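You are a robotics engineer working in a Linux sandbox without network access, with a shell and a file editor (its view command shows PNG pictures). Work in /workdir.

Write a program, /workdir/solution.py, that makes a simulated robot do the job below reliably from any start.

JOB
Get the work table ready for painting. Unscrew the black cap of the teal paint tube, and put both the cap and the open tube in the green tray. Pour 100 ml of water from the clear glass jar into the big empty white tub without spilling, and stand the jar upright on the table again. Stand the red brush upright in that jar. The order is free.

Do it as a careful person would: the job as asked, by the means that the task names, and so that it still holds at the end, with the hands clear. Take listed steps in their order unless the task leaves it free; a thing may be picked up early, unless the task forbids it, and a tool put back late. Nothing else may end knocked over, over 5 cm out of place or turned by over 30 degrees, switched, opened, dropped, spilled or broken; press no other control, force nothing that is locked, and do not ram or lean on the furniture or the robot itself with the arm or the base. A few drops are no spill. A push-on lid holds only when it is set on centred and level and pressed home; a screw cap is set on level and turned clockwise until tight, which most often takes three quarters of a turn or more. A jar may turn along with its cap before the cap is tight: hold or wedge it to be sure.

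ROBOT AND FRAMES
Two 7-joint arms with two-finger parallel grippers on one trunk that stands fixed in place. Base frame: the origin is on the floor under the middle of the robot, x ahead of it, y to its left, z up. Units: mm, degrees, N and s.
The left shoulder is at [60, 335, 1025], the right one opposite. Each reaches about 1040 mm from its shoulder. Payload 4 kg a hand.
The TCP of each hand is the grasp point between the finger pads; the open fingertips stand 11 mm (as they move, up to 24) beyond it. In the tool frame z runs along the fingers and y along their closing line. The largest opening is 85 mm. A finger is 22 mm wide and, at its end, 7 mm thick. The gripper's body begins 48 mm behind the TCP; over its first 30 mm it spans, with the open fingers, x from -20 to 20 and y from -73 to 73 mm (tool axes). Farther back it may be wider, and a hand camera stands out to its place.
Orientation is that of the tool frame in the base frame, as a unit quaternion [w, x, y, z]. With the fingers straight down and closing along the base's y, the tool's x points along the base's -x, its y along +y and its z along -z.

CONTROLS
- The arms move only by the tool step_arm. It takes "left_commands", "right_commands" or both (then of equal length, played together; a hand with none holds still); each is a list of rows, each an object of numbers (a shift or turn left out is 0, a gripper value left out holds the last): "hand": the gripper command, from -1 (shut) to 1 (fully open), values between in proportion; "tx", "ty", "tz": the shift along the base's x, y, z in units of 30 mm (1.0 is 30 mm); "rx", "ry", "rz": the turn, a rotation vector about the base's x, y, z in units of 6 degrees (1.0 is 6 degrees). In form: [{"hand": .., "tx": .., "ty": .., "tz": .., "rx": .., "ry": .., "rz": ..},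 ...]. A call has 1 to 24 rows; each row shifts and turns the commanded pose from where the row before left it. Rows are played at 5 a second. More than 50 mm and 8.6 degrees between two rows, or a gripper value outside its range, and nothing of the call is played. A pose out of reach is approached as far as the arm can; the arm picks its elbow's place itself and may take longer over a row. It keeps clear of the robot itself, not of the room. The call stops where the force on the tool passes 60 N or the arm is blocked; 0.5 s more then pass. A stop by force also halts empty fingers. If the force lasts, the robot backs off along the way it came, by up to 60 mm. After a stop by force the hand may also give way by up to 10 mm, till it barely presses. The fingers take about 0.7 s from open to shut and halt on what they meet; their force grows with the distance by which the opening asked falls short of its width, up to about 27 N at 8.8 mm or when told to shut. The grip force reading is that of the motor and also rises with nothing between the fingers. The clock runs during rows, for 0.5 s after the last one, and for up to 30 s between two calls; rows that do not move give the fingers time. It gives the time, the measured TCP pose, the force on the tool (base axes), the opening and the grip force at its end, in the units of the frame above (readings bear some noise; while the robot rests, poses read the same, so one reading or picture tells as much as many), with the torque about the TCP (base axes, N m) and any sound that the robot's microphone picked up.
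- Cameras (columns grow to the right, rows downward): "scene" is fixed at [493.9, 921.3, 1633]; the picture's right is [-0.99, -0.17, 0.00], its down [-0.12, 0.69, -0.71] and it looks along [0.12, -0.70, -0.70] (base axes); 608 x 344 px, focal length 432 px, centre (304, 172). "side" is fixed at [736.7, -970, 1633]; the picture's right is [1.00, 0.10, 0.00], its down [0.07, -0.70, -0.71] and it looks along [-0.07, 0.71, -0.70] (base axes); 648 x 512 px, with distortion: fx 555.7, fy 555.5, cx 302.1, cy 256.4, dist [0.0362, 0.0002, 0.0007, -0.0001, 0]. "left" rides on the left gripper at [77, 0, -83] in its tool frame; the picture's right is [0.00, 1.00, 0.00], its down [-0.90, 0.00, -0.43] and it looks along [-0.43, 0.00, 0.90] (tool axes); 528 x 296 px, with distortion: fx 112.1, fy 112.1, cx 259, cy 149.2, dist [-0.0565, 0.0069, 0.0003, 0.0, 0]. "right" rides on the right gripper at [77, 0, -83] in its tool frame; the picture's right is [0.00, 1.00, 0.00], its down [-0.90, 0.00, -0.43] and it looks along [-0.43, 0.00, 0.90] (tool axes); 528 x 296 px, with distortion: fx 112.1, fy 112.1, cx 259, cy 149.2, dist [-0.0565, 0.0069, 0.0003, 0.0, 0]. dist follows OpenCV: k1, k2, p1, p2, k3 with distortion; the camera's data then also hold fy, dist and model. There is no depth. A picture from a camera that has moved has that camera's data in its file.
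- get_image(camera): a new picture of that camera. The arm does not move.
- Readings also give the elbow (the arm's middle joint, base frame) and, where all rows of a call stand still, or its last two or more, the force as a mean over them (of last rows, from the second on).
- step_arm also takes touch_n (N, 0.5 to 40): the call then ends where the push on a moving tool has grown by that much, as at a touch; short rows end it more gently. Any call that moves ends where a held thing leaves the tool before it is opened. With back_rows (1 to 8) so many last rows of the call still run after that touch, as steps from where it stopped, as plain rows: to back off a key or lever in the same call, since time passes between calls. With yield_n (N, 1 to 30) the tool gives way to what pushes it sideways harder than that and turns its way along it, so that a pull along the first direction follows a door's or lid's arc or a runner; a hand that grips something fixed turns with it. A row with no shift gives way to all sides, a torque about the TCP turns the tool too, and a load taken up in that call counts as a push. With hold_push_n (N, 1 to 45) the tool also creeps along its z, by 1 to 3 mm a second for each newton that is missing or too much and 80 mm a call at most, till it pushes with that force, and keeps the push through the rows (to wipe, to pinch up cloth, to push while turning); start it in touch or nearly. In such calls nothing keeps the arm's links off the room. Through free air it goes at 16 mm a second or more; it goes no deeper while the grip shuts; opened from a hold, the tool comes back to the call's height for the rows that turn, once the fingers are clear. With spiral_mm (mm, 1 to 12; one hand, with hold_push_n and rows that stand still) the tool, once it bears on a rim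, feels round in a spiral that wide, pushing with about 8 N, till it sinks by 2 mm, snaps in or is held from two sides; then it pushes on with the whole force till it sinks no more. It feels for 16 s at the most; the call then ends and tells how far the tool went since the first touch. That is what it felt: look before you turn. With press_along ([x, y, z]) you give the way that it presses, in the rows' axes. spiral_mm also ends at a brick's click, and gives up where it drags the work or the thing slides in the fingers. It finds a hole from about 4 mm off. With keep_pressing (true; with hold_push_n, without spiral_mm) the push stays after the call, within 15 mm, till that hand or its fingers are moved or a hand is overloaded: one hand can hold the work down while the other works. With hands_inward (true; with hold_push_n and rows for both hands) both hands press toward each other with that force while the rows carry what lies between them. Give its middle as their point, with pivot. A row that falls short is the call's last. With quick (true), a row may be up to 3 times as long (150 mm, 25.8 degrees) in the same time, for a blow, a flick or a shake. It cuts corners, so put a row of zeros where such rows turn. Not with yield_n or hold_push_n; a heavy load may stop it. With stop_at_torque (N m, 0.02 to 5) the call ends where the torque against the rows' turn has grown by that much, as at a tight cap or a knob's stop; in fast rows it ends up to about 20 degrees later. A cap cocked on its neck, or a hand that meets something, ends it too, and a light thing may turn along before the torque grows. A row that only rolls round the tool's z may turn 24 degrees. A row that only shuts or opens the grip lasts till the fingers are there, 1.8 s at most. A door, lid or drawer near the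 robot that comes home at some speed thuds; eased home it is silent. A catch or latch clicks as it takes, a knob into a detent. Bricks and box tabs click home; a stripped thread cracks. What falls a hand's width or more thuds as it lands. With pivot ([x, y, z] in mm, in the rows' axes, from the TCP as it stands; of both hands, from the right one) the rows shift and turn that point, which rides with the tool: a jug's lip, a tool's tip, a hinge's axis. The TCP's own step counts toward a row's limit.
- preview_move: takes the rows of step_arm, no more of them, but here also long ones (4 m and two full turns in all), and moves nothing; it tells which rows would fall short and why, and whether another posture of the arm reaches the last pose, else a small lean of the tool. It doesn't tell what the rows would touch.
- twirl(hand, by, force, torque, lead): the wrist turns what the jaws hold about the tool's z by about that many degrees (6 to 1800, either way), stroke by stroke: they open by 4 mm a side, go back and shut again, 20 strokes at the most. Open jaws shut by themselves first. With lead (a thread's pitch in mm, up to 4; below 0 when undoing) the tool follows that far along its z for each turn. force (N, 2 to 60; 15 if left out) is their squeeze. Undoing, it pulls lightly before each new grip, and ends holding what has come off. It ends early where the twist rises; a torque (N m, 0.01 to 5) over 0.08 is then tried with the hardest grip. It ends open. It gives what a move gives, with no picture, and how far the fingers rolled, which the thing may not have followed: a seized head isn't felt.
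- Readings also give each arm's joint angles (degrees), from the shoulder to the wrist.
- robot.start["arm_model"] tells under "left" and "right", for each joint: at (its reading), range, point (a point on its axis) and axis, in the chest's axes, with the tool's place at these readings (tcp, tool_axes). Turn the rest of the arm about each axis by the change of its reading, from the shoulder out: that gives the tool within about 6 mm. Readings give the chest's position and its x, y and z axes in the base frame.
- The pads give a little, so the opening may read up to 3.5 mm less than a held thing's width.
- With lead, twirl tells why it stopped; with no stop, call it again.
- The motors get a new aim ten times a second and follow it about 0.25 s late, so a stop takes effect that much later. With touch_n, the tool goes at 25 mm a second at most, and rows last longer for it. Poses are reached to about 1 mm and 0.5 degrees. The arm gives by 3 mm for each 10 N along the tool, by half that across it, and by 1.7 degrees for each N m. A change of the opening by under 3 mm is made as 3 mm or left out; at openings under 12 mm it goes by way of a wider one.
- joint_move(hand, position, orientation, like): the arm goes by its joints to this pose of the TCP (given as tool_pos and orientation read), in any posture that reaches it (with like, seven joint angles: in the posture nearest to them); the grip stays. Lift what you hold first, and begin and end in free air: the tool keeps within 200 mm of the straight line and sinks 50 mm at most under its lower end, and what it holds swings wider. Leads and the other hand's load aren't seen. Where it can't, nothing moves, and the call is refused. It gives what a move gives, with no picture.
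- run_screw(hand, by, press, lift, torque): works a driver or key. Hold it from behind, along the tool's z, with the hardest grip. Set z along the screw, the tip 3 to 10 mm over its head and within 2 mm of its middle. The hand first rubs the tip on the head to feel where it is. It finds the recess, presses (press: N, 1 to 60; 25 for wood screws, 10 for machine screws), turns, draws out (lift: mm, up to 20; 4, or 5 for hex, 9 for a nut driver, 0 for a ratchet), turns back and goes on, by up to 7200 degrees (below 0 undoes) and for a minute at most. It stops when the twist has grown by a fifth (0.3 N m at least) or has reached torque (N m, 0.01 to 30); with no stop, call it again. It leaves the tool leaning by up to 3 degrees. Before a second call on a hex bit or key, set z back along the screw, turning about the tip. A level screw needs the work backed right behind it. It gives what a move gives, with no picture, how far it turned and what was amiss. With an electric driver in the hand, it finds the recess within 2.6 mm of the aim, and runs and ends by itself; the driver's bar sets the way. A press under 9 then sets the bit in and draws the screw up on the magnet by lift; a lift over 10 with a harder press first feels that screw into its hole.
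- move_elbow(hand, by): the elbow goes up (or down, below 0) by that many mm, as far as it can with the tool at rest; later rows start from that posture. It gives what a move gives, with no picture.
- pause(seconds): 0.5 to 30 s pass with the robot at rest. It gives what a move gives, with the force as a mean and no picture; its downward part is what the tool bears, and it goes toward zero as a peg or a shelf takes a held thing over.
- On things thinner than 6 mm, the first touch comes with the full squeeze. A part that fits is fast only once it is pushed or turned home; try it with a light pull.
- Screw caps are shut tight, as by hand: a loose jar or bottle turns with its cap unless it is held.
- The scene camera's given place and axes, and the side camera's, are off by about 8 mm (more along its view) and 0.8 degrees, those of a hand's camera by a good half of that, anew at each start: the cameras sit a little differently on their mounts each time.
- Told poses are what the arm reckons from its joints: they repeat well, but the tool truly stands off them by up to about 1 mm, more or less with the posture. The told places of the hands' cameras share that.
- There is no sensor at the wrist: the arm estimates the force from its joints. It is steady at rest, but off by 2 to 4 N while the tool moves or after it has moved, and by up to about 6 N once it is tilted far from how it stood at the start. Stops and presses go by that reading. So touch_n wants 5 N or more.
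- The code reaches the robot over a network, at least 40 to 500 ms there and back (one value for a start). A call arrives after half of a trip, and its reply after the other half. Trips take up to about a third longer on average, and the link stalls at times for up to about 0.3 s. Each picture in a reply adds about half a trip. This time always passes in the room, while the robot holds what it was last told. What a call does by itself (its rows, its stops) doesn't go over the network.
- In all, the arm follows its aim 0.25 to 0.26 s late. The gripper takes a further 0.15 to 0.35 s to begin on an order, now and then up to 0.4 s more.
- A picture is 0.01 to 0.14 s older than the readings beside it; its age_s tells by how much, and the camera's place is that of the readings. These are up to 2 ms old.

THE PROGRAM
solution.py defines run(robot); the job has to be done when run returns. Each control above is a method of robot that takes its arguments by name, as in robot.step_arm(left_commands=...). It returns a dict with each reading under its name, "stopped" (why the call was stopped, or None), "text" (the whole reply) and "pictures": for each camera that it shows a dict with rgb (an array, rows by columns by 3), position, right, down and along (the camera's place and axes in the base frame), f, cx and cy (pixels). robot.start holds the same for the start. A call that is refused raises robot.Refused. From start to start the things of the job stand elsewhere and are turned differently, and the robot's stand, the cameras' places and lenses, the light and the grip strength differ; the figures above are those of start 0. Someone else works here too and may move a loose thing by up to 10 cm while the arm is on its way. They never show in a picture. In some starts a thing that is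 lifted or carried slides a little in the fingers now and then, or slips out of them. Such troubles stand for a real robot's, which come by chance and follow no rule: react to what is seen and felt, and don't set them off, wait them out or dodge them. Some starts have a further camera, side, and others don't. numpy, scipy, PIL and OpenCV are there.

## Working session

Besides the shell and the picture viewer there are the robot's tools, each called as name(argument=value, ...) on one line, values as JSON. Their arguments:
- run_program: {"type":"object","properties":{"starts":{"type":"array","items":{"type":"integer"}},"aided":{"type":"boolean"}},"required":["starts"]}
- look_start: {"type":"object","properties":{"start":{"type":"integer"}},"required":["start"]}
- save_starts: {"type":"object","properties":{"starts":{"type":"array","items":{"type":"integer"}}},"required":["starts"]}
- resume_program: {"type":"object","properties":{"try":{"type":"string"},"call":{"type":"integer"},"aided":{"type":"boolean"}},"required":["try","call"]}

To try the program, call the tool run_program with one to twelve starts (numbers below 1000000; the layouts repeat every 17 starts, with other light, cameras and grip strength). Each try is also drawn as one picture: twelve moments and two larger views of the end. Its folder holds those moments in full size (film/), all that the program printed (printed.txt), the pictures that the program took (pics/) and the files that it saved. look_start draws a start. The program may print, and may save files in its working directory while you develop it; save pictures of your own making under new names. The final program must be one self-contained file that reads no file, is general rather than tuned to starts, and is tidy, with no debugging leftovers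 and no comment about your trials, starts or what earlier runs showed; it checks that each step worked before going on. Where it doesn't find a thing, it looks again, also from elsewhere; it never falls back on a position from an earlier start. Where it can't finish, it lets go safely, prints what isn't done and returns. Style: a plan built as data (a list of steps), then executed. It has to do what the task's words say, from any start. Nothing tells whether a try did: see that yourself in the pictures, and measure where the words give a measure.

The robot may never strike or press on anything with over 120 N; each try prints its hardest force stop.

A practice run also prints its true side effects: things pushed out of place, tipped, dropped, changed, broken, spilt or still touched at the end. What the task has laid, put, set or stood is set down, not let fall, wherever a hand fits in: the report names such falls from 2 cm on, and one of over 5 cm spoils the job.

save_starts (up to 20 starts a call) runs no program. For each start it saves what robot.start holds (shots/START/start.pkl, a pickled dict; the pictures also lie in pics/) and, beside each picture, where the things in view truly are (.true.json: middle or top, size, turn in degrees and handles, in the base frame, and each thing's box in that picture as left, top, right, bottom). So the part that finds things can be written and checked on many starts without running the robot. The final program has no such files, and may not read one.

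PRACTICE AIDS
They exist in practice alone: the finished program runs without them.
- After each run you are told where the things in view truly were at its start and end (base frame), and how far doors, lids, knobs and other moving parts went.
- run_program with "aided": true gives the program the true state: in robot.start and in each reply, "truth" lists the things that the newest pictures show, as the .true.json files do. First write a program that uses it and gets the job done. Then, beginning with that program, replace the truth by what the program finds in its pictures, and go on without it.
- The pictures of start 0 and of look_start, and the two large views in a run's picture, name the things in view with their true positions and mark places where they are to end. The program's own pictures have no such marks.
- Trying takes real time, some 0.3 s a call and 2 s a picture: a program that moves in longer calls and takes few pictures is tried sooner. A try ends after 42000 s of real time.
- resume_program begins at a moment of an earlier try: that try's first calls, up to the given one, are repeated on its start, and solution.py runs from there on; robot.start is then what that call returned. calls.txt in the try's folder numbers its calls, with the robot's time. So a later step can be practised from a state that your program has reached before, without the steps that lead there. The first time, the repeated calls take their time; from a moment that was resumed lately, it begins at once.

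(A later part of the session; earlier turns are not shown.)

```bash
cd /workdir && cat src/g_job.py
```

```text
# ---------------------------------------------------------------- the job

THINGS = ("tray", "tub", "jar", "tube", "brush", "cap")

# Places to look from, as (TCP, heading, tilt) of the left hand; the right hand's are their mirror images.
FIRST_LOOKS = [((580, 190, 1010), -140, 0), ((520, 230, 1000), -85, 50), ((500, 180, 1000), -40, 20), ((540, 170, 1000), 15, 25)]
FURTHER_LOOKS = [((560, 340, 1060), 5, 15), ((620, 190, 1030), -55, 20), ((470, 190, 1010), -10, 15)]
OUT_OF_THE_WAY = ((480, 520, 1050), -20, 25)
BESIDE_TUB = Pose(np.array([380.0, 620.0, 1120.0]), attitude(-60, 40))

# Joint angles near which an arm has room for what follows.
FIRST_POSTURE = [18.0, 33.0, 6.0, 68.0, -4.0, 79.0, 128.0]
ELBOW_UP = [20.0, 25.0, 0.0, 100.0, 0.0, 50.0, 0.0]
BESIDE_TUB_POSTURE = [-50.0, 30.0, 20.0, 70.0, -40.0, 110.0, 130.0]
JAR_POSTURE = [10.0, 40.0, 0.0, 125.0, 60.0, -70.0, 0.0]

# For each thing: the opening to come with, the opening to ask for, and the readings that mean it is held.
Grip = namedtuple("Grip", "wide shut least most")
GRIPS = {"tube": Grip(66, 25, 30, 47), "cap": Grip(62, 15, 20, 44), "jar": Grip(85, 0, 72, 83), "brush": Grip(40, 0, 2, 16)}

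# What a hand holds: its name, how it sits in the tool's axes, and the pose in which it was taken.
Load = namedtuple("Load", "name held taken")


def vantage(hand, place, heading, tilt):
    side = 1 if hand == "left" else -1
    return Pose(np.multiply(place, [1.0, side, 1.0]), attitude(side * heading, tilt))


class Job:
    """What is known of the table and what the hands hold, and the steps that change it."""

    def __init__(self, robot):
        self.arms = Arms(robot)
        self.things, self.loads, self.pots = {}, {}, []
        self.capped, self.stowed = True, set()
        self.full, self.water = None, USUAL_WATER

    # ------------------------------------------------------------ looking

    def find(self, name, views, known=None):
        tray = self.things.get("tray")
        return {"tray": lambda: find_tray(views, known),
                "tub": lambda: find_tub(views, known),
                "jar": lambda: find_jar(views, known, self.water, self.obstacles("jar", "brush", "tube", "cap")),
                "tube": lambda: find_tube(views, known, tray, self.capped),
                "brush": lambda: find_brush(views, known, self.things.get("jar")),
                "cap": lambda: find_cap(views, known, tray, self.obstacles("cap", "tray"))}[name]()

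    def thing(self, name):
        if name not in self.things:
            raise Setback(f"the {name} has not been found")
        return self.things[name]

    def look(self, *cameras):
        return [self.arms.look(camera) for camera in cameras]

    def refind(self, name, views):
        """Finds a thing near where it was; tells how far it is from there."""
        before = self.thing(name)
        now = self.find(name, views, before)
        if now is None:
            raise Setback(f"the {name} is not to be seen where it was")
        self.things[name] = now
        return float(apart(now.place, before.place))

    def look_round(self, hands, places):
        views = []
        for place in places:
            self.arms.move(**{hand: [vantage(hand, *place)] for hand in hands})
            views += self.look(*hands)
        return views

    def take_stock(self, views):
        """Finds all that is not in a hand; tells what is missing."""
        names = [name for name in THINGS if not self.holder(name) and not (name == "cap" and self.capped)]
        for name in names:
            known = self.things.pop(name, None)
            near, anywhere = known and self.find(name, views, known), self.find(name, views)
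            if near or anywhere:
                self.things[name] = near if near and not (anywhere and anywhere.quality > near.quality + 0.05) else anywhere
        return [name for name in names if name not in self.things]

    def survey(self):
        for hand in HANDS:
            self.arms.swing(hand, vantage(hand, *FIRST_LOOKS[0]).raised(50), FIRST_POSTURE)
        views = self.look_round(HANDS, FIRST_LOOKS)
        self.arms.cameras, agreeing = calibrate(views)
        if self.take_stock(views) or agreeing < 400:
            views += self.look_round(HANDS, FURTHER_LOOKS)
            self.arms.cameras, agreeing = calibrate(views)
            self.take_stock(views)
        jar = self.things.get("jar")
        self.pots = [pot for pot in find_pots(views) if not jar or apart(pot, jar.place) > JAR_RADIUS + 20]

    def obstacles(self, *ignored):
        """What stands on the table, as upright cylinders (x, y, radius, top)."""
        seen = {name: thing for name, thing in self.things.items() if name not in ignored and not self.holder(name)}
        parts = [(*pot, POT_RADIUS, POT_TOP) for pot in self.pots]
        for name, (place, axis, *_) in seen.items():
            if name == "tray":
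                parts += [(*p[:2], 9, TRAY_RIM) for p in tray_rim(place, heading_of(axis), 4)]
            elif name == "tube":
                parts += [(*(place + s * axis)[:2], 25, place[2] + 24) for s in range(-60, 76, 15)]
            elif name == "brush":
                parts += [(*(place - 150 * axis)[:2], 62, TABLE + 105), (*(place - 50 * axis)[:2], 20, place[2])]
            else:
                radius, top = {"tub": (TUB_RADIUS, TUB_TOP), "jar": (JAR_RADIUS, TABLE + JAR_HEIGHT),
                               "cap": (22, place[2] + CAP_RADIUS)}[name]
                parts.append((*place[:2], radius, top))
        return np.reshape(parts, (-1, 4))

    # ------------------------------------------------------------ holding

    def holder(self, name):
        return next((hand for hand, load in self.loads.items() if load.name == name), None)

    def holds(self, hand):
        grip = GRIPS[self.loads[hand].name]
        return grip.least < self.arms.opening(hand) < grip.most

    def carried(self, hand):
        """Where the thing in a hand is; raises if it is gone."""
        if not self.holds(hand):
            raise Setback(f"the {self.loads[hand].name} is not in the {hand} hand")
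        return self.arms.pose(hand).carrying(self.loads[hand].held)

    def note(self, hand, name, thing):
        """Remembers how a thing sits in a hand."""
        pose = self.arms.pose(hand)
        self.loads[hand] = Load(name, pose.own(thing), self.loads[hand].taken if hand in self.loads else pose)
        self.stowed.discard(name)

    def pinch(self, hand, name, point, headings, liked_tilt):
        """The pose in which to take a lying thing at a point from above, the fingers closing across a heading."""
        parts, grip = self.obstacles(name), GRIPS[name]

        def options():
            for heading, tilt, lean in product(headings, (25, 10, 0, -10, -25), (0, -12, 12, -24, 24)):
                pose = Pose(point, turn(level(heading), lean) @ attitude(heading, tilt))
                lowest = min(hand_points(pose, opening)[:, 2].min() for opening in (grip.wide, grip.least))
                pose = pose.backed(max(floor_under(self.things.get("tray"), point) + 0.5 - lowest, 0) / -pose.axes[2, 2])
                if reaches(hand, pose) and reaches(hand, pose.backed(120)):
                    room = min(clearance(hand_points(pose, grip.wide), parts), 12)
                    yield room - 0.1 * abs(tilt - liked_tilt) - 0.3 * abs(lean) - 0.03 * abs(wrap(heading - 15)), pose
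        return choose(options(), f"take the {name}")

    def close_in(self, hand, name, grasp_for, stages, watchers=()):
        """Nears a thing by stages (back, up), finding it anew at each; returns the pose to grasp it in."""
        path = [self.arms.pose(hand).above(960)]
        for _ in range(4):
            for back, up in stages:
                stage = grasp_for(self.thing(name)).backed(back).raised(up)
                self.arms.move(**{hand: path + [stage]}, openings={hand: GRIPS[name].wide})
                path = []
                if self.refind(name, self.look(hand, *watchers)) > 12:
                    print(f"The {name} has moved.")
                    path = [stage.raised(60)]
                    break
            else:
                return grasp_for(self.things[name])
        raise Setback(f"the {name} does not stay in one place")

    def grasp(self, hand, name, pose):
        if self.arms.feel(hand, pose, 10) > 5:
            raise Setback(f"the {hand} hand met something on its way to the {name}")
        self.arms.grip(hand, GRIPS[name].shut)
        self.note(hand, name, self.things[name])
        self.carried(hand)

    def set_down(self, hand, pose):
        """Lowers a load till it stands; an early touch counts only when it is felt again."""
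        self.carried(hand)
        if self.arms.pose(hand).place[2] > pose.place[2] + 2 * GAP:
            self.arms.feel(hand, pose.raised(GAP), 7)
        for _ in range(4):
            before = self.arms.pose(hand).place[2]
            self.arms.feel(hand, pose.raised(-GAP), 7, 2.5)
            if self.arms.pose(hand).place[2] < pose.place[2] + 6 or self.arms.pose(hand).place[2] > before - 2:
                break
        self.things[self.loads[hand].name] = self.carried(hand)

    def open_fingers(self, hand):
        self.arms.grip(hand, min(self.arms.opening(hand) + 22, 85))
        self.loads.pop(hand, None)

    def lift_clear(self, hand):
        pose, name = self.arms.pose(hand), self.loads[hand].name if hand in self.loads else None
        if name is None:
            self.open_fingers(hand)
        if name == "jar":
            upright = pose_for(self.loads[hand].held, 0, UP, pose.axes).axes
            path = [pose.raised(20), Pose(pose.above(1000).raised(20).place, upright)]
        elif name in (None, "cap"):
            path = [pose.backed(60), pose.backed(60).above(1030)]
        else:
            path = [pose.above(1120 if name == "brush" else 1030)]
        self.arms.play(eased({hand: [pose, *path]}, 25.0, 5.0, 3))
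        if self.arms.pose(hand).place[2] < 1000:
            self.arms.move(**{hand: [pose.above(1030)]}, speed=25)

    def take_note_of_losses(self):
        self.arms.call("pause", seconds=1.0)
        for hand in [hand for hand in self.loads if not self.holds(hand)]:
            lost = self.loads.pop(hand)
            print(f"The {lost.name} is out of the {hand} hand.")
            self.things[lost.name] = self.arms.pose(hand).carrying(lost.held)
            self.open_fingers(hand)

    def regroup(self):
        """After a setback: lifts the hands clear and looks over the table again, from other places."""
        self.take_note_of_losses()
        for hand in HANDS:
            self.lift_clear(hand)
        lookers = [hand for hand in HANDS if hand not in self.loads or self.loads[hand].name in ("tube", "cap")]
        for hand in sorted(HANDS, key=lambda hand: -abs(self.arms.pose(hand).place[1] - SHOULDERS[hand][1])):
            pose, first = self.arms.pose(hand), vantage(hand, *FURTHER_LOOKS[0])
            if hand in lookers:
                if hand in self.loads and abs(self.arms.posture(hand)[6]) > 110:
                    self.arms.roll(hand, 0)
                self.arms.swing(hand, first, ELBOW_UP)
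            else:
                self.arms.move(**{hand: [Pose(at(first.place, pose.place[2]), pose.axes)]}, speed=25, ease=3)
        self.take_stock(self.look_round(lookers, FURTHER_LOOKS))

    def put_back(self, hand):
        """Sets a load down where it was taken; the cap goes to a free part of the table."""
        load, way = self.loads[hand], UP
        if load.name == "cap":
            spots = Plan((520, -200), (660, 160), 20).points(TABLE).reshape(-1, 3)
            berth = choose(self.cap_berths(hand, spots), "set the cap on the table")
        elif load.name == "jar":
            berth = self.jar_berth()
        else:
            berth = load.taken
            way = berth.carrying(load.held).axis if load.name == "brush" else UP
        over = berth.shifted(150 * way)
        start = self.arms.pose(hand).above(over.place[2])
        self.arms.move(**{hand: [start, over.above(start.place[2]), over, berth.shifted(SLIDE * way)]}, speed=25, ease=3)
        self.set_down(hand, berth)
        self.open_fingers(hand)
        self.arms.move(**{hand: [berth.backed(60), berth.backed(100).raised(50)]}, speed=35)

    def let_go_safely(self):
        """Sets down what the hands still hold, and lifts them clear."""
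        for hand in HANDS:
            try:
                self.take_note_of_losses()
                self.lift_clear(hand)
                if hand in self.loads:
                    self.put_back(hand)
                self.arms.swing(hand, vantage(hand, *OUT_OF_THE_WAY), ELBOW_UP)
            except Setback as setback:
                print(f"While clearing the {hand} hand: {setback}.")

    # ------------------------------------------------------------ tube and cap

    def tube_grasp(self, tube):
        return self.pinch("right", "tube", tube.place + TUBE_HOLD * tube.axis, [heading_of(tube.axis)], 25)

    def take_tube(self):
        if not self.holder("tube"):
            pose = self.close_in("right", "tube", self.tube_grasp, [(120, 0), (50, 0)])
            self.grasp("right", "tube", pose)
            self.arms.move(right=[hovering(pose)], speed=35)

    def see_held_tube(self):
        tube = find_held_tube(self.look(*HANDS), self.carried("right"), self.arms.pose("right").axes[:, 1])
        if tube is None:
            raise Setback("the tube is not to be seen in the hand")
        self.note("right", "tube", tube)
        return tube

    def unscrew_cap(self):
        """The right hand holds the tube out to the left hand, which twirls the cap off."""
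        def at_cap(tube):
            axes = turn(tube.axis, 90) @ attitude(heading_of(-tube.axis), angle(tube.axis, UP))
            return Pose(tube.place + (CAP_SEAT + CAP_LENGTH) * tube.axis, axes)

        if not self.capped:
            return
        self.take_tube()
        held = self.loads["right"].held
        show = pose_for(held, np.array([560.0, -110.0, 910.0]), level(90, 25), attitude(90, 45))
        self.arms.move(right=[self.arms.pose("right").above(920), show], left=[at_cap(show.carrying(held)).backed(110).raised(30)],
                       openings={"left": 56})
        self.arms.move(left=[at_cap(self.see_held_tube()).backed(40)])
        if self.arms.feel("left", at_cap(self.see_held_tube()), 10) > 5:
            raise Setback("the left hand met something on its way to the cap")
        wrist = self.arms.posture("left")[6]
        for _ in range(3):
            reply = self.arms.call("twirl", hand="left", by=-720, lead=-3, force=25, torque=1.0)
            self.carried("right")
            if "come off" in reply["text"]:
                break
        else:
            raise Setback("the cap did not come off")
        self.capped, pose = False, self.arms.pose("left")
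        self.note("left", "cap", Thing(pose.backed(-CAP_LENGTH / 2).place, pose.axes[:, 2]))
< truncated lines 302-334 >
...es @ held.axis)[2]), 1)
                height = CAP_LENGTH / 2 * upright + CAP_RADIUS * np.sqrt(1 - upright ** 2)
                pose = Pose(spot + height * UP - axes @ held.place, axes)
                room = min(clearance(hand_points(pose, 60), parts), clearance(spot[None], parts) - 25)
                if reaches(hand, pose) and reaches(hand, hovering(pose)) and room > 0:
                    yield min(room, 12) + min(clearance(spot[None], others), 60) / 2 - height - 0.1 * tilt, pose

    def put_in_tray(self, hand, berth_for, cameras):
        """Carries a load over the tray, which is found anew there, and sets it down."""
        name = self.loads[hand].name
        for _ in range(4):
            berth = berth_for()
            self.arms.move(**{hand: [self.arms.pose(hand).above(900), hovering(berth)]})
            self.carried(hand)
            if self.refind("tray", self.look(*cameras)) < 15:
                break
            print("The tray has moved.")
        else:
            raise Setback("the tray does not stay in one place")
        self.arms.move(**{hand: [berth.raised(60), berth.raised(GAP)]}, speed=30)
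        self.set_down(hand, berth)
        self.open_fingers(hand)
        self.stowed.add(name)
        self.arms.move(**{hand: [berth.raised(20).backed(20), hovering(berth).backed(20)]}, speed=35)
        self.refind(name, self.look(*cameras))
        if not self.in_tray(name):
            raise Setback(f"the {name} is not inside the tray")

    def in_tray(self, name):
        """Whether a thing has been set down in the tray and was last seen there."""
        if name not in self.stowed or name not in self.things:
            return False
        thing = self.things[name]
        ends = thing.place + np.outer([-1, 1], thing.axis) * (TUBE_TAIL if name == "tube" else 0)
        return inside(self.thing("tray"), ends).min() > 12

    def stow_tube(self):
        if not self.in_tray("tube"):
            self.take_tube()
            self.put_in_tray("right", self.tube_berth, ["right"])

    def cap_grasp(self, cap):
        headings = range(-75, 106, 15) if cap.axis[2] > 0.5 else heading_of(cap.axis) + np.array([0, 180])
        return self.pinch("right", "cap", cap.place, headings, 0)

    def stow_cap(self):
        """The left hand puts the cap in the tray, or where that is too far, on the table for the right hand."""
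        if self.in_tray("cap"):
            return
        if self.holder("cap") == "left":
            self.make_way("right")
            if not any(self.cap_berths("left", self.tray_spots())):
                self.put_back("left")
                self.refind("cap", self.look(*HANDS))
        if not self.holder("cap"):
            self.make_way("left")
            pose = self.close_in("right", "cap", self.cap_grasp, [(120, 0), (50, 0)])
            self.grasp("right", "cap", pose)
            self.arms.move(right=[hovering(pose)], speed=35)
        hand = self.holder("cap")
        self.put_in_tray(hand, lambda: choose(self.cap_berths(hand, self.tray_spots()), "put the cap in the tray"), HANDS)

    def make_way(self, hand):
        self.arms.move(**{hand: [self.arms.pose(hand).backed(50).above(1000), vantage(hand, *OUT_OF_THE_WAY)]})

    # ------------------------------------------------------------ jar and water

    def poured(self):
        return (self.full - self.water) * ML_PER_MM if self.full else 0.0

    def jar_grasp(self, jar):
        liked, parts = np.interp(jar.place[0], [400, 640], [85, 52]), self.obstacles("jar")

        def options():
            for heading in liked + np.arange(-40, 41, 5):
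                pose = Pose(jar.place + JAR_HOLD * UP - 5 * level(heading), attitude(heading, JAR_TILT))
                folded = np.linalg.norm(pose.backed(410).place - SHOULDERS["right"]) < 270
                if reaches("right", pose) and not folded:
                    room = min(clearance(hand_points(pose.backed(back), 85), parts) for back in (0, 60))
                    yield min(room, 10) - 0.1 * abs(heading - liked), pose
        return choose(options(), "take the jar")

    def take_jar(self):
        self.arms.move(right=[self.arms.pose("right").above(1000)])
        self.arms.swing("right", self.jar_grasp(self.thing("jar")).backed(110).raised(186), JAR_POSTURE)
        pose = self.close_in("right", "jar", self.jar_grasp, [(90, 50 + GAUGE_RISE), (62, GAUGE_RISE)])
        self.gauge(pose, (30, 0))
        self.grasp("right", "jar", pose)

    def gauge(self, pose, backs):
        """Reads the water's height from two places, with the open fingers round the standing jar."""
        views = []
        for back in backs:
            if self.arms.feel("right", pose.backed(back).raised(GAUGE_RISE), 10) > 5:
                raise Setback("the right hand met something beside the jar")
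            views += self.look("right")
        jar = gauge_jar(views, self.things["jar"])
        if jar is None:
            raise Setback("the water is not to be seen in the jar")
        self.things["jar"], self.water, self.full = jar, jar.water, self.full or jar.water

    def pour(self):
        if apart(self.arms.pose("left").place, BESIDE_TUB.place) > 20:
            self.make_way("left")
            self.arms.swing("left", BESIDE_TUB, BESIDE_TUB_POSTURE)
        for _ in range(5):
            if not self.holder("jar"):
                self.take_jar()
            if self.poured() > WANTED - SHORTFALL:
                return
            ready = pouring_pose(self.loads["right"].held, self.thing("tub"), 0).raised(SLIDE)
            self.arms.move(right=[self.arms.pose("right").above(ready.place[2]), ready], speed=42, spin=6, ease=4)
            self.see_held_jar()
            if np.linalg.norm(self.loads["right"].held.place) > JAR_HOLD + 20:
                print("The jar has slid down in the fingers.")
                self.put_back("right")
            elif self.refind("tub", self.look("left")) > 12:
                print("The tub has moved.")
            else:
                return self.tip(pouring_tilts(self.water, WANTED - self.poured()))
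        raise Setback("the jar and the tub do not stay in place")

    def see_held_jar(self):
        jar = find_held_jar(self.look("right"), self.carried("right"), self.water)
        if jar is None:
            raise Setback("the jar is not to be seen in the hand")
        self.note("right", "jar", jar)

    def tip(self, track):
        held, tub = self.loads["right"].held, self.things["tub"]
        self.arms.move(right=[pouring_pose(held, tub, tilt) for tilt in (track[0] / 2, track[0])], spin=6, ease=3)
        self.carried("right")
        self.water -= outflow(self.water, track) / ML_PER_MM
        stopped = self.arms.play({"right": [self.arms.pose("right")] + [pouring_pose(held, tub, tilt) for tilt in track[1:]]})
        if stopped:
            raise Setback(f"the pour was stopped ({stopped})")

    def jar_berth(self):
        """Where the jar stood, or a little farther from the table's edge where there is room."""
        load, parts = self.loads["right"], self.obstacles()
        stood = load.taken.carrying(load.held).place

        def options():
            for shift in (0, 12, 24, 36):
                spot = at(stood, TABLE) + [shift, 0, 0]
                pose = pose_for(load.held, spot, UP, load.taken.axes)
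                room = min(clearance(spot[None], parts) - JAR_RADIUS - 20, clearance(hand_points(pose, 85), parts))
                yield min(room, 10) + 0.1 * shift, pose
        return choose(options(), "set the jar down")

    def stand_jar(self):
        """Stands the jar on the table and reads how much it has given."""
        if not self.holder("jar"):
            return
        berth, over = self.jar_berth(), pouring_pose(self.loads["right"].held, self.thing("tub"), 0).raised(SLIDE - 16)
        self.arms.move(right=[over, berth.above(over.place[2]), berth.raised(SLIDE)], speed=45, spin=6, ease=4)
        self.set_down("right", berth)
        self.open_fingers("right")
        self.gauge(berth, (0, 30))
        print(f"The jar has given {self.poured():.0f} ml.")

    def top_up(self):
        for _ in range(2):
            if self.poured() < WANTED - SHORTFALL:
                self.pour()
            self.stand_jar()

    # ------------------------------------------------------------ brush

    def brush_stands_in_jar(self):
        brush, jar = self.things.get("brush"), self.things.get("jar")
        return (brush and jar and not self.holder("brush") and brush.axis[2] > 0.7
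                and apart(brush.place - BRUSH_LENGTH / 2 * brush.axis, jar.place) < JAR_RADIUS + 15)

    def standing_grasps(self, brush, heading, lift):
        """The poses, with their merits, in which the left hand can take a standing brush and lift it."""
        parts = self.obstacles("brush")
        for tilt in range(10, 81, 10):
            axes = attitude(heading, tilt)
            side = unit(axes[:, 1] - (axes[:, 1] @ brush.axis) * brush.axis)
            pose = Pose(brush.place - BRUSH_HOLD * brush.axis, aligning(axes[:, 1], side) @ axes)
            room = min(clearance(hand_points(pose.backed(back), GRIPS["brush"].wide), parts) for back in (0, 50))
            if room > 5 and reaches("left", pose.shifted(lift * brush.axis)) and reaches("left", pose.backed(50)):
                yield -abs(angle(pose.axes[:, 2], -brush.axis) - 55), pose

    def brush_grasp(self, brush):
        if brush.axis[2] < 0.7:
            return self.pinch("left", "brush", brush.place - BRUSH_HOLD * brush.axis, [heading_of(brush.axis)], -25)
        return choose(self.standing_grasps(brush, heading_of(brush.place - SHOULDERS["left"]) - 8, 135), "take the brush")

    def watching(self):
        """The right hand's pose from which its camera sees both the jar and the brush."""
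        y = min(self.thing("jar").place[1], 120) - 215
        return Pose(np.array([590.0, y, 960.0]), attitude(75, JAR_TILT))

    def brush_pose(self, foot, heading, lean=0.0):
        """The left hand's pose with the brush's foot at a place."""
        axis = level(heading, 90 - lean)
        return pose_for(self.loads["left"].held, foot + BRUSH_LENGTH * axis, axis, attitude(heading, 48))

    def brush_heading(self, foot, liked):
        """The heading nearest to a liked one with which the left hand can lower the brush to a place."""
        headings = [heading for heading in liked + np.arange(-75, 46, 15)
                    if all(reaches("left", self.brush_pose(foot + lift * UP, heading)) for lift in (0, 90))]
        return choose(((-abs(heading - liked), heading) for heading in headings), "hold the brush upright")

    def take_brush(self):
        if not self.holder("brush"):
            pose = self.close_in("left", "brush", self.brush_grasp, [(110, 30), (40, 0)], ["right"])
            self.grasp("left", "brush", pose)
            axis = self.things["brush"].axis
            self.arms.move(left=[pose.shifted(135 * axis) if axis[2] > 0.7 else pose.above(980)], speed=40)
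        jar = self.thing("jar")
        foot = np.array([max(jar.place[0], 580), min(jar.place[1], 120), TUB_TOP + 30])
        self.arms.move(left=[self.brush_pose(foot, self.brush_heading(foot, -25))])
        views = self.look("right")
        brush = find_held_brush(views, self.carried("left"), self.arms.pose("left"))
        if brush is None:
            raise Setback("the brush is not to be seen in the hand")
        self.note("left", "brush", brush)
        if self.refind("jar", views) < 8:
            self.things["jar"] = jar

    def lower_brush(self, lifts):
        """Sets the brush on the jar's floor near the wall, just short of leaning on the rim there."""
        middle = self.thing("jar").place + JAR_FLOOR * UP
        heading = self.brush_heading(middle, BRUSH_HEADING)
        berth = self.brush_pose(middle + 17 * level(heading), heading, 6)
        way = [self.brush_pose(middle + lift * UP, heading) for lift in lifts]
        self.arms.move(left=[*way, berth.raised(40 if lifts else GAP)], speed=40)
        self.set_down("left", berth)
        self.open_fingers("left")
        self.arms.move(left=[berth.backed(50), berth.backed(120).raised(20)], speed=35)
        self.refind("brush", self.look(*HANDS))
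        if not self.brush_stands_in_jar():
            raise Setback("the brush does not stand in the jar")
        print(f"The brush leans in the jar by {angle(self.things['brush'].axis, UP):.0f} degrees.")

    def stand_brush(self):
        paths = {"right": [self.arms.pose("right").above(900), self.watching()]}
        if not self.holder("brush") and not self.brush_stands_in_jar():
            paths["left"] = [self.brush_grasp(self.thing("brush")).backed(110).raised(30).above(1060)]
        self.arms.move(**paths)
        if not self.brush_stands_in_jar():
            self.take_brush()
            self.lower_brush((180, 90))

    def straighten_brush(self):
        """A brush whose foot has slid across the jar's floor is taken as it leans and set up again."""
        def grasps(brush):
            return self.standing_grasps(brush, BRUSH_HEADING, 0)

        for _ in range(2):
            if angle(self.things["brush"].axis, UP) < 24 or not any(grasps(self.things["brush"])):
                return
            pose = self.close_in("left", "brush", lambda brush: choose(grasps(brush), "take the brush"), [(50, 0)], ["right"])
            self.grasp("left", "brush", pose)
            self.arms.move(left=[pose.raised(GAP)])
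            self.lower_brush(())


# ---------------------------------------------------------------- the plan

Step = namedtuple("Step", "title action needs attempts", defaults=(None, 4))
PLAN = [
    Step("look over the table", Job.survey),
    Step("unscrew the cap", Job.unscrew_cap),
    Step("put the open tube in the tray", Job.stow_tube, needs=Job.unscrew_cap),
    Step("put the cap in the tray", Job.stow_cap, needs=Job.unscrew_cap),
    Step("pour the water", Job.pour),
    Step("stand the jar on the table", Job.stand_jar, needs=Job.pour),
    Step("make sure of the 100 ml", Job.top_up, needs=Job.stand_jar),
    Step("stand the brush in the jar", Job.stand_brush),
    Step("straighten the brush", Job.straighten_brush, needs=Job.stand_brush, attempts=1),
]


def carry_out(job, step):
    """Tries a step, after each setback from a new look at the table; tells whether it was done."""
    for attempt in range(step.attempts):
        try:
            if attempt:
                job.regroup()
            step.action(job)
            return True
        except Setback as setback:
            print(f"Setback in '{step.title}': {setback}.")
    job.let_go_safely()
    return False


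def run(robot):
    job, undone = Job(robot), []
    for step in PLAN:
        if any(step.needs is other.action for other in undone) or not carry_out(job, step):
            undone.append(step)
    print("Not done: " + "; ".join(step.title for step in undone) + "." if undone else "The job is done.")
```

```bash
cd /workdir && sed -n 300,337p src/g_job.py; cat src/a_geom.py src/f_pour.py
```

```text
        self.capped, pose = False, self.arms.pose("left")
        self.note("left", "cap", Thing(pose.backed(-CAP_LENGTH / 2).place, pose.axes[:, 2]))
        self.arms.move(left=[pose.backed(80)], speed=25)
        self.carried("left")
        self.arms.roll("left", wrist)
        self.carried("left")
        self.carried("right")

    def tray_spots(self):
        tray = self.thing("tray")
        return tray_rim(at(tray.place, TRAY_FLOOR), heading_of(tray.axis), 52)

    def tube_berth(self):
        """The right hand's pose that lays the tube well inside the tray and leaves room for the cap."""
        tray, held, spots = self.thing("tray"), self.loads["right"].held, self.tray_spots()
        cap = self.things["cap"].place if self.in_tray("cap") else spots[apart(spots, SHOULDERS["left"]).argmin()]

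        def options():
            for spot in Plan(tray.place[:2] - 90, tray.place[:2] + 91, 15).points(TRAY_FLOOR + 14).reshape(-1, 3):
                for heading in range(-90, 151, 15):
                    body = line(spot - TUBE_TAIL * level(heading), spot + TUBE_TAIL * level(heading), 5)
                    margin = inside(tray, body).min()
                    if margin > 38:
                        pose = pose_for(held, spot, level(heading, 5), attitude(heading, 25))
                        if reaches("right", pose) and reaches("right", hovering(pose)):
                            yield 2 * min(margin, 65) + min(apart(body, cap).min(), 120) - 0.1 * abs(heading - 30), pose
        return choose(options(), "lay the tube in the tray")

    def cap_berths(self, hand, spots):
        """The poses, with their merits, in which a hand can set the cap down at one of some spots."""
        held, parts, others = self.loads[hand].held, self.obstacles(), self.obstacles("tray")
        for spot in spots:
            for tilt in (0, 15, 30, 40, 50, 55):
                axes = attitude(heading_of(spot - SHOULDERS[hand]), tilt)
                upright = min(abs((axes @ held.axis)[2]), 1)
                height = CAP_LENGTH / 2 * upright + CAP_RADIUS * np.sqrt(1 - upright ** 2)
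                pose = Pose(spot + height * UP - axes @ held.place, axes)
                room = min(clearance(hand_points(pose, 60), parts), clearance(spot[None], parts) - 25)
"""Gets the work table ready for painting: opens the teal tube, pours 100 ml, stands the brush in the jar."""
from collections import namedtuple
from itertools import product

import cv2
import numpy as np
from scipy.optimize import brentq, least_squares
from scipy.spatial.transform import Rotation, Slerp

UP = np.array([0.0, 0.0, 1.0])
HANDS = ("left", "right")

# Sizes and heights in mm.
TABLE = 740.0
TRAY_LENGTH, TRAY_WIDTH, TRAY_FLOOR, TRAY_RIM = 300.0, 250.0, TABLE + 7, TABLE + 35
TUB_RADIUS, TUB_OPENING, TUB_TOP = 88.0, 65.0, TABLE + 158
JAR_RADIUS, JAR_BORE, JAR_HEIGHT, JAR_FLOOR = 39.5, 36.5, 100.0, 3.5
TUBE_TAIL, TUBE_SHOULDER, TUBE_RADIUS = 75.0, 52.0, 19.3
CAP_SEAT, CAP_LENGTH, CAP_RADIUS = 63.0, 24.5, 18.5
BRUSH_LENGTH, POT_RADIUS, POT_TOP = 216.0, 38.5, TABLE + 55

# How the things are held: from the tube's middle, from the brush's upper end, and over the jar's foot.
TUBE_HOLD, BRUSH_HOLD, JAR_HOLD = 43.0, 55.0, 42.0
JAR_TILT, BRUSH_HEADING = 70.0, -70.0

# How far over its hold on the jar the hand stands to read the water's height.
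GAUGE_RISE = 16.0

# The last part of a way down, which is felt for, and the room kept under a load that may slide in the fingers.
GAP, SLIDE = 12.0, 50.0

Thing = namedtuple("Thing", "place axis quality water", defaults=(1.0, None))


class Setback(Exception):
    """A check has failed; the step may be tried again."""


class Pose(namedtuple("Pose", "place axes")):
    """Where a hand's TCP is, and its tool axes as columns."""

    def shifted(self, by):
        return Pose(self.place + by, self.axes)

    def raised(self, by):
        return self.shifted(by * UP)

    def backed(self, by):
        return self.shifted(-by * self.axes[:, 2])

    def above(self, z):
        return self.raised(max(z - self.place[2], 0))

    def own(self, thing):
        """A thing as told in the tool's axes."""
        return thing._replace(place=(thing.place - self.place) @ self.axes, axis=thing.axis @ self.axes)

    def carrying(self, thing):
        """Where a thing is that is told in the tool's axes."""
        return thing._replace(place=self.place + self.axes @ thing.place, axis=self.axes @ thing.axis)


def unit(v):
    v = np.asarray(v, float)
    return v / np.linalg.norm(v, axis=-1, keepdims=True)


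def turn(axis, degrees):
    return cv2.Rodrigues(unit(axis) * np.radians(degrees))[0]


def level(heading, rising=0.0):
    """The unit vector that points along a heading, and upwards by rising degrees."""
    a, b = np.broadcast_arrays(np.radians(heading), np.radians(rising))
    return np.stack([np.cos(a) * np.cos(b), np.sin(a) * np.cos(b), np.sin(b)], -1)


def heading_of(v):
    return float(np.degrees(np.arctan2(v[1], v[0])))


def wrap(degrees):
    return (degrees + 180.0) % 360.0 - 180.0


def at(xy, z):
    xy = np.asarray(xy, float)[..., :2]
    return np.concatenate([xy, np.broadcast_to(z, xy.shape[:-1])[..., None]], -1)


def apart(a, b):
    """The distance as seen from above."""
    return np.linalg.norm(np.asarray(a)[..., :2] - np.asarray(b)[..., :2], axis=-1)


def soft(x, zero, one):
    return np.clip((x - zero) / (one - zero), 0, 1)


def attitude(heading, tilt):
    """Tool axes: fingers swung up from straight down by tilt towards heading, the camera on that side."""
    return turn(UP, heading) @ turn([0, 1, 0], -tilt) @ np.diag([1.0, -1.0, -1.0])


def ring(centre, radius, count=48):
    return centre[..., None, :] + radius * level(np.arange(count) * 360.0 / count)


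def angle(a, b):
    return float(np.degrees(np.arccos(np.clip(a @ b, -1, 1))))


def aligning(a, b):
    """The smallest turn that takes one unit vector to another."""
    return turn(np.cross(a, b) + 1e-12, angle(a, b))


def pose_for(held, place, axis, axes):
    """The pose, as near to axes as can be, that brings a held thing to a place and axis."""
    axes = aligning(axes @ held.axis, axis) @ axes
    return Pose(place - axes @ held.place, axes)


def clearance(points, obstacles):
    """The least distance from points to upright cylinders (x, y, radius, top)."""
    aside = apart(points[:, None], obstacles) - obstacles[:, 2]
    return np.maximum(aside, points[:, 2:] - obstacles[:, 3]).min(initial=np.inf)


def inside(tray, points):
    """How far points lie inside the tray's rim."""
    offset = at(points, TABLE) - tray.place
    return np.minimum(TRAY_LENGTH / 2 - np.abs(offset @ tray.axis), TRAY_WIDTH / 2 - np.abs(offset @ np.cross(UP, tray.axis)))


def floor_under(tray, place):
    return TRAY_FLOOR if tray and inside(tray, place) > 0 else TABLE


# ---------------------------------------------------------------- pouring

WANTED, SHORTFALL, USUAL_WATER = 100.0, 10.0, 63.0
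ML_PER_MM = np.pi * JAR_BORE ** 2 / 1000
POUR = dict(side=1, ahead=0.0, beyond=15.0, rise=7, hold=7, flow=0.6, held_back=0.5)


def tilts(first, last):
    """The jar's tilt row by row: from just short of spilling on to last, a rest, and briskly back."""
    steps = np.r_[first, np.linspace(first, last, POUR["rise"] + 1), np.full(POUR["hold"], last),
                  last - 8.0 * np.arange(1, 7), last - 48.0]
    return np.convolve(np.maximum(steps, 0), [0.5, 0.5], "valid")


def outflow(water, track):
    """The millilitres that run over the lip, as over a weir, while the jar follows a track of tilts."""
    depth = JAR_HEIGHT - JAR_FLOOR
    x = (np.arange(40) + 0.5) / 20 * JAR_BORE
    strips = 2 * np.sqrt(x * (2 * JAR_BORE - x)) * JAR_BORE / 20 / 1000
    heads = np.linspace(0, 30, 16)
    left = start = (water - JAR_FLOOR) * ML_PER_MM
    for tilt in np.radians(np.interp(np.arange(0, len(track) - 1, 0.25), np.arange(len(track)), track)) + 1e-3:
        holds = np.clip(depth + heads[:, None] / np.cos(tilt) - x * np.tan(tilt), 0, depth) @ strips
        head = max(np.interp(left, holds + 1e-6 * heads, heads) - POUR["held_back"], 0)
        left -= 0.05 * POUR["flow"] * np.pi / 2 * np.sqrt(9810 * JAR_BORE / np.sin(tilt)) * head ** 2 / 1000
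    return start - left


def pouring_tilts(water, millilitres):
    """The track of tilts that pours so much from a jar whose water stands so high."""
    first = np.degrees(np.arctan((JAR_HEIGHT - water) / JAR_BORE)) - 10
    try:
        return tilts(first, brentq(lambda last: outflow(water, tilts(first, last)) - millilitres, first, 88, xtol=0.05))
    except ValueError:
        raise Setback("the jar holds too little water") from None


def pouring_pose(held, tub, tilt):
    """The right hand's pose with the jar tilted so far and its lip low over the tub's mouth."""
    heading = heading_of(tub.place - SHOULDERS["right"])
    way = level(heading + 90 * POUR["side"])
    upright = pose_for(held, np.zeros(3), UP, attitude(heading + POUR["side"] * POUR["ahead"], JAR_TILT))
    tipped = turn(np.cross(UP, way), tilt)
    lip = at(tub.place + POUR["beyond"] * way, TUB_TOP + JAR_HEIGHT * np.cos(np.radians(tilt)) + 16)
    pose = Pose(lip + tipped @ (upright.place - JAR_HEIGHT * UP - JAR_RADIUS * way), tipped @ upright.axes)
    return pose.raised(max(TUB_TOP + 12 - hand_points(pose, 2 * JAR_RADIUS)[:, 2].min(), 0))
```

```bash
cd /workdir && cat src/e_arms.py; cat tail.py dry.py
```

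```text
# ---------------------------------------------------------------- moving

def eased(paths, speed, spin, ease):
    """Row by row, the poses along each hand's path; the hands keep time and start and stop gently."""
    tracks = {}
    for hand, path in paths.items():
        places = np.array([pose.place for pose in path])
        turns = Rotation.from_matrix([pose.axes for pose in path])
        efforts = np.maximum(np.linalg.norm(np.diff(places, axis=0), axis=1) / speed,
                             np.degrees((turns[1:] * turns[:-1].inv()).magnitude()) / spin)
        tracks[hand] = np.r_[0, np.cumsum(efforts + 1e-3)], places, turns
    count = int(np.ceil(max(times[-1] for times, _, _ in tracks.values())))
    shares = np.clip(np.arange(1 - ease, count + ease) / count, 0, 1)

    def smooth(values):
        return np.convolve(values, np.ones(ease) / ease, "valid")

    poses = {}
    for hand, (times, places, turns) in tracks.items():
        track = np.stack([smooth(np.interp(shares * times[-1], times, column)) for column in places.T], -1)
        axes = Slerp(times, turns)(np.clip(smooth(shares), 0, 1) * times[-1]).as_matrix()
        poses[hand] = [Pose(*pair) for pair in zip(track, axes)]
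    return poses


def row(start, end):
    spin = np.degrees(Rotation.from_matrix(end.axes @ start.axes.T).as_rotvec())
    return dict(zip(("tx", "ty", "tz", "rx", "ry", "rz"), map(float, np.r_[(end.place - start.place) / 30, spin / 6])))


class Arms:
    """The robot's controls, with its latest readings."""

    def __init__(self, robot):
        self.robot, self.readings = robot, dict(robot.start)
        self.cameras = {hand: Camera() for hand in HANDS}

    def call(self, control, **arguments):
        try:
            reply = getattr(self.robot, control)(**arguments)
        except self.robot.Refused as refusal:
            raise Setback(f"{control} was refused: {refusal}") from None
        self.readings.update(reply)
        return reply

    def pose(self, hand):
        axes = Rotation.from_quat(np.roll(self.readings[hand + "_orientation"], -1)).as_matrix()
        return Pose(np.array(self.readings[hand + "_tool_pos"], float), axes)

    def opening(self, hand):
        return self.readings[hand + "_gripper_width"]

    def posture(self, hand):
        return [float(a) for a in self.readings[hand + "_joint angles"]]

    def look(self, hand):
        picture = self.call("get_image", camera=hand)["pictures"][hand]
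        return View(hand, picture, self.cameras[hand], self.opening(hand))

    def grip(self, hand, opening):
        self.call("step_arm", **{hand + "_commands": [{"hand": opening / 42.5 - 1}]})

    def play(self, poses, openings=None, **options):
        """Goes through poses, one a row; tells why it was stopped, if it was."""
        rows = {hand: [row(*pair) for pair in zip(track, track[1:])] for hand, track in poses.items()}
        for hand, opening in (openings or {}).items():
            rows[hand][0]["hand"] = opening / 42.5 - 1
        for first in range(0, max(map(len, rows.values())), 24):
            commands = {hand + "_commands": part[first:first + 24] for hand, part in rows.items()}
            stopped = self.call("step_arm", **commands, **options)["stopped"]
            if stopped:
                return stopped
        return None

    def move(self, speed=48.0, spin=8.0, ease=2, openings=None, **paths):
        """Moves one hand or both through free air."""
        stopped = self.play(eased({hand: [self.pose(hand), *path] for hand, path in paths.items()}, speed, spin, ease),
                            openings)
        for hand, path in paths.items():
            if np.linalg.norm(self.pose(hand).place - path[-1].place) > 8 or "left the tool" in (stopped or ""):
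                raise Setback(f"the {hand} hand fell short ({stopped})")

    def feel(self, hand, goal, force, speed=5.0):
        """Moves slowly till the hand gets there or touches something; tells how far off it ended."""
        self.play(eased({hand: [self.pose(hand), goal]}, speed, 2.0, 1), touch_n=force)
        return float(np.linalg.norm(self.pose(hand).place - goal.place))

    def roll(self, hand, wrist):
        """Rolls a hand about its fingers till the last joint stands at an angle."""
        pose, by = self.pose(hand), wrist - self.posture(hand)[6]
        self.move(**{hand: [Pose(pose.place, pose.axes @ turn(UP, by * k / 4)) for k in (1, 2, 3, 4)]}, spin=16)

    def swing(self, hand, goal, posture):
        """Goes to a pose by the joints, to end in a posture that leaves room for what follows."""
        orientation = np.roll(Rotation.from_matrix(goal.axes).as_quat(), 1)
        self.call("joint_move", hand=hand, position=goal.place.tolist(), orientation=orientation.tolist(), like=posture)
        if np.linalg.norm(self.pose(hand).place - goal.place) > 10:
            raise Setback(f"the {hand} arm did not get to its posture")


# ---------------------------------------------------------------- room and reach

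SHOULDERS = {"left": np.array([60.0, 335.0, 1025.0]), "right": np.array([60.0, -335.0, 1025.0])}
UPPER_ARM, FOREARM, WRIST = 420.0, 310.0, 310.0


def reaches(hand, pose):
    """Whether an arm gets to a pose without being stretched, folded or bent too far at the wrist."""
    line_to_wrist = pose.backed(WRIST).place - SHOULDERS[hand]
    span = np.linalg.norm(line_to_wrist)
    if not 270 < span < UPPER_ARM + FOREARM - 12:
        return False
    play = np.degrees(np.arccos((span ** 2 + FOREARM ** 2 - UPPER_ARM ** 2) / (2 * span * FOREARM)))
    return angle(line_to_wrist / span, pose.axes[:, 2]) < 108 + 0.5 * play


def hovering(pose):
    """Where a hand stops to look before it sets something down."""
    return pose.raised(120).backed(20)


def hand_points(pose, opening):
    """Points on the outside of the gripper."""
    half = opening / 2
    tip = np.sqrt(57 ** 2 - (half - 5) ** 2) - 32
    sections = (11, half + 8, tip), (11, half + 10, -10), (14, half + 22, -30), (20, half + 31, -48), (20, half + 31, -78)
    fingers = [(a * x, b * y, z) for x, y, z in sections for a in (-1, 1) for b in (-1, -0.5, 0.5, 1) if z < -40 or abs(b) == 1]
    body = [ring(z * UP, 43, 12) for z in (-85, -120, -160, -200, -250)]
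    return pose.place + np.concatenate([fingers, *body]) @ pose.axes.T


def choose(options, what):
    """The best of (merit, option)."""
    options = list(options)
    if not options:
        raise Setback(f"no way to {what} is in reach")
    return max(options, key=lambda option: option[0])[1]


# ================= development wrapper =================
import pickle as _pk, time as _time, sys as _sys
np.set_printoptions(precision=1, suppress=True, linewidth=200)
_NAMES = {'letter tray':'tray','mixing tub':'tub','paint tube':'tube','rinsing jar':'jar','flat brush':'brush','tube cap':'cap'}
_SEEN = {}; _LIMIT = 330
def _NEW(t):
    k = (tuple(t['centre']), t.get('tilt')); new = _SEEN.get(t['name']) != k; _SEEN[t['name']] = k; return new
_LOG = open('log.txt', 'w', buffering=1)
_T = {}
def _log(*a): print(*a, file=_LOG)
_print = print
def print(*a, **k):
    _print(*a, **k)
    if not k: _print('>>>', *a, file=_LOG)
def _who():
    f = _sys._getframe(2); out = []
    while f:
        if f.f_code.co_name not in ('call','play','_call','_call2','_look','<listcomp>','run','_run','<module>') and 'self' in f.f_locals and isinstance(f.f_locals['self'], (Job, Arms)): out.append(f.f_code.co_name)
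        f = f.f_back
    return '<'.join(out[:3])
_call0 = Arms.call
def _call(self, control, **a):
    self.n = getattr(self, 'n', 0) + 1
    if self.readings['t'] > _LIMIT: raise SystemExit('dev time limit')
    try: r = _call0(self, control, **a)
    except Setback as e:
        _log(self.n, 'REFUSED', control, e); raise
    rd = self.readings
    if control == 'get_image':
        for t in r.get('truth') or []:
            if not (t['name'] == 'paint tube' and t['centre'][0] > 930 and t['centre'][1] > -150): _T[_NAMES.get(t['name'], t['name'])] = t
        _pk.dump(dict(pic=r['pictures'][a['camera']], read={k: v for k, v in rd.items() if k not in ('pictures','arm_model','truth')}, truth=r.get('truth'), who=_who(),
                      things={k: tuple(v) for k, v in _JOB.things.items()}, loads={h: (l.name, tuple(l.held)) for h, l in _JOB.loads.items()}), open('p%03d.pkl' % self.n, 'wb'))
        _log(self.n, 'img', a['camera'], _who(), ' '.join('%s%s/%s' % (_NAMES.get(t['name'], t['name']), np.array(t['centre']).astype(int), t.get('tilt')) for t in r.get('truth') or [] if 'centre' in t and (t['name'] in _NAMES) and _NEW(t)))
    else:
        hs = [h for h in HANDS if h + '_commands' in a or a.get('hand') == h]
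        _log(self.n, 't%.1f' % rd['t'], control if control != 'step_arm' else 'rows%d' % len(a[hs[0] + '_commands']), _who(),
             ' '.join('%s%s w%.1f g%.0f F%s q%s' % (h[0], np.round(rd[h+'_tool_pos']).astype(int), rd[h+'_gripper_width'], rd[h+'_grasp_force'], np.round(rd[h+'_ft_force']).astype(int), np.round(rd[h+'_joint angles']).astype(int)) for h in hs),
             'STOP ' + r['stopped'] if r.get('stopped') else '', [l[:150] for l in r['text'].split('\n') if 'joints allow' not in l and (':' not in l or l.split(':')[0].split('_')[0] not in ('t','left','right','chest position','chest axes','stopped','truth'))] or '')
    return r
Arms.call = _call
def _wrap(name):
    f = globals()[name]
    def g(*a, **k):
        t0 = _time.process_time(); r = f(*a, **k)
        _log('    ', name, None if r is None else '%s h%.1f r%.1f q%.2f %s' % (r.place, heading_of(r.axis), 90 - angle(r.axis, UP), r.quality, '' if r.water is None else 'w%.1f' % r.water), '%.2fs' % (_time.process_time() - t0))
        return r
    globals()[name] = g
for _n in 'find_tray find_tub find_tube find_cap find_jar find_brush find_held_tube find_held_brush find_held_jar gauge_jar'.split(): _wrap(_n)
_init0 = Job.__init__
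def _init(self, robot):
    global _JOB
    _JOB = self; _init0(self, robot)
Job.__init__ = _init
_run0 = run
def run(robot):
    try: _run0(robot)
    finally:
        _pk.dump({h: c.error for h, c in _JOB.arms.cameras.items()}, open('mounts.pk', 'wb')); _log('END t', _JOB.arms.readings['t'])
def _tip(self, track): _log('DRY pour', np.round(track))
Job.tip = _tip
PLAN = [s for s in PLAN if s.action is not Job.top_up]
```

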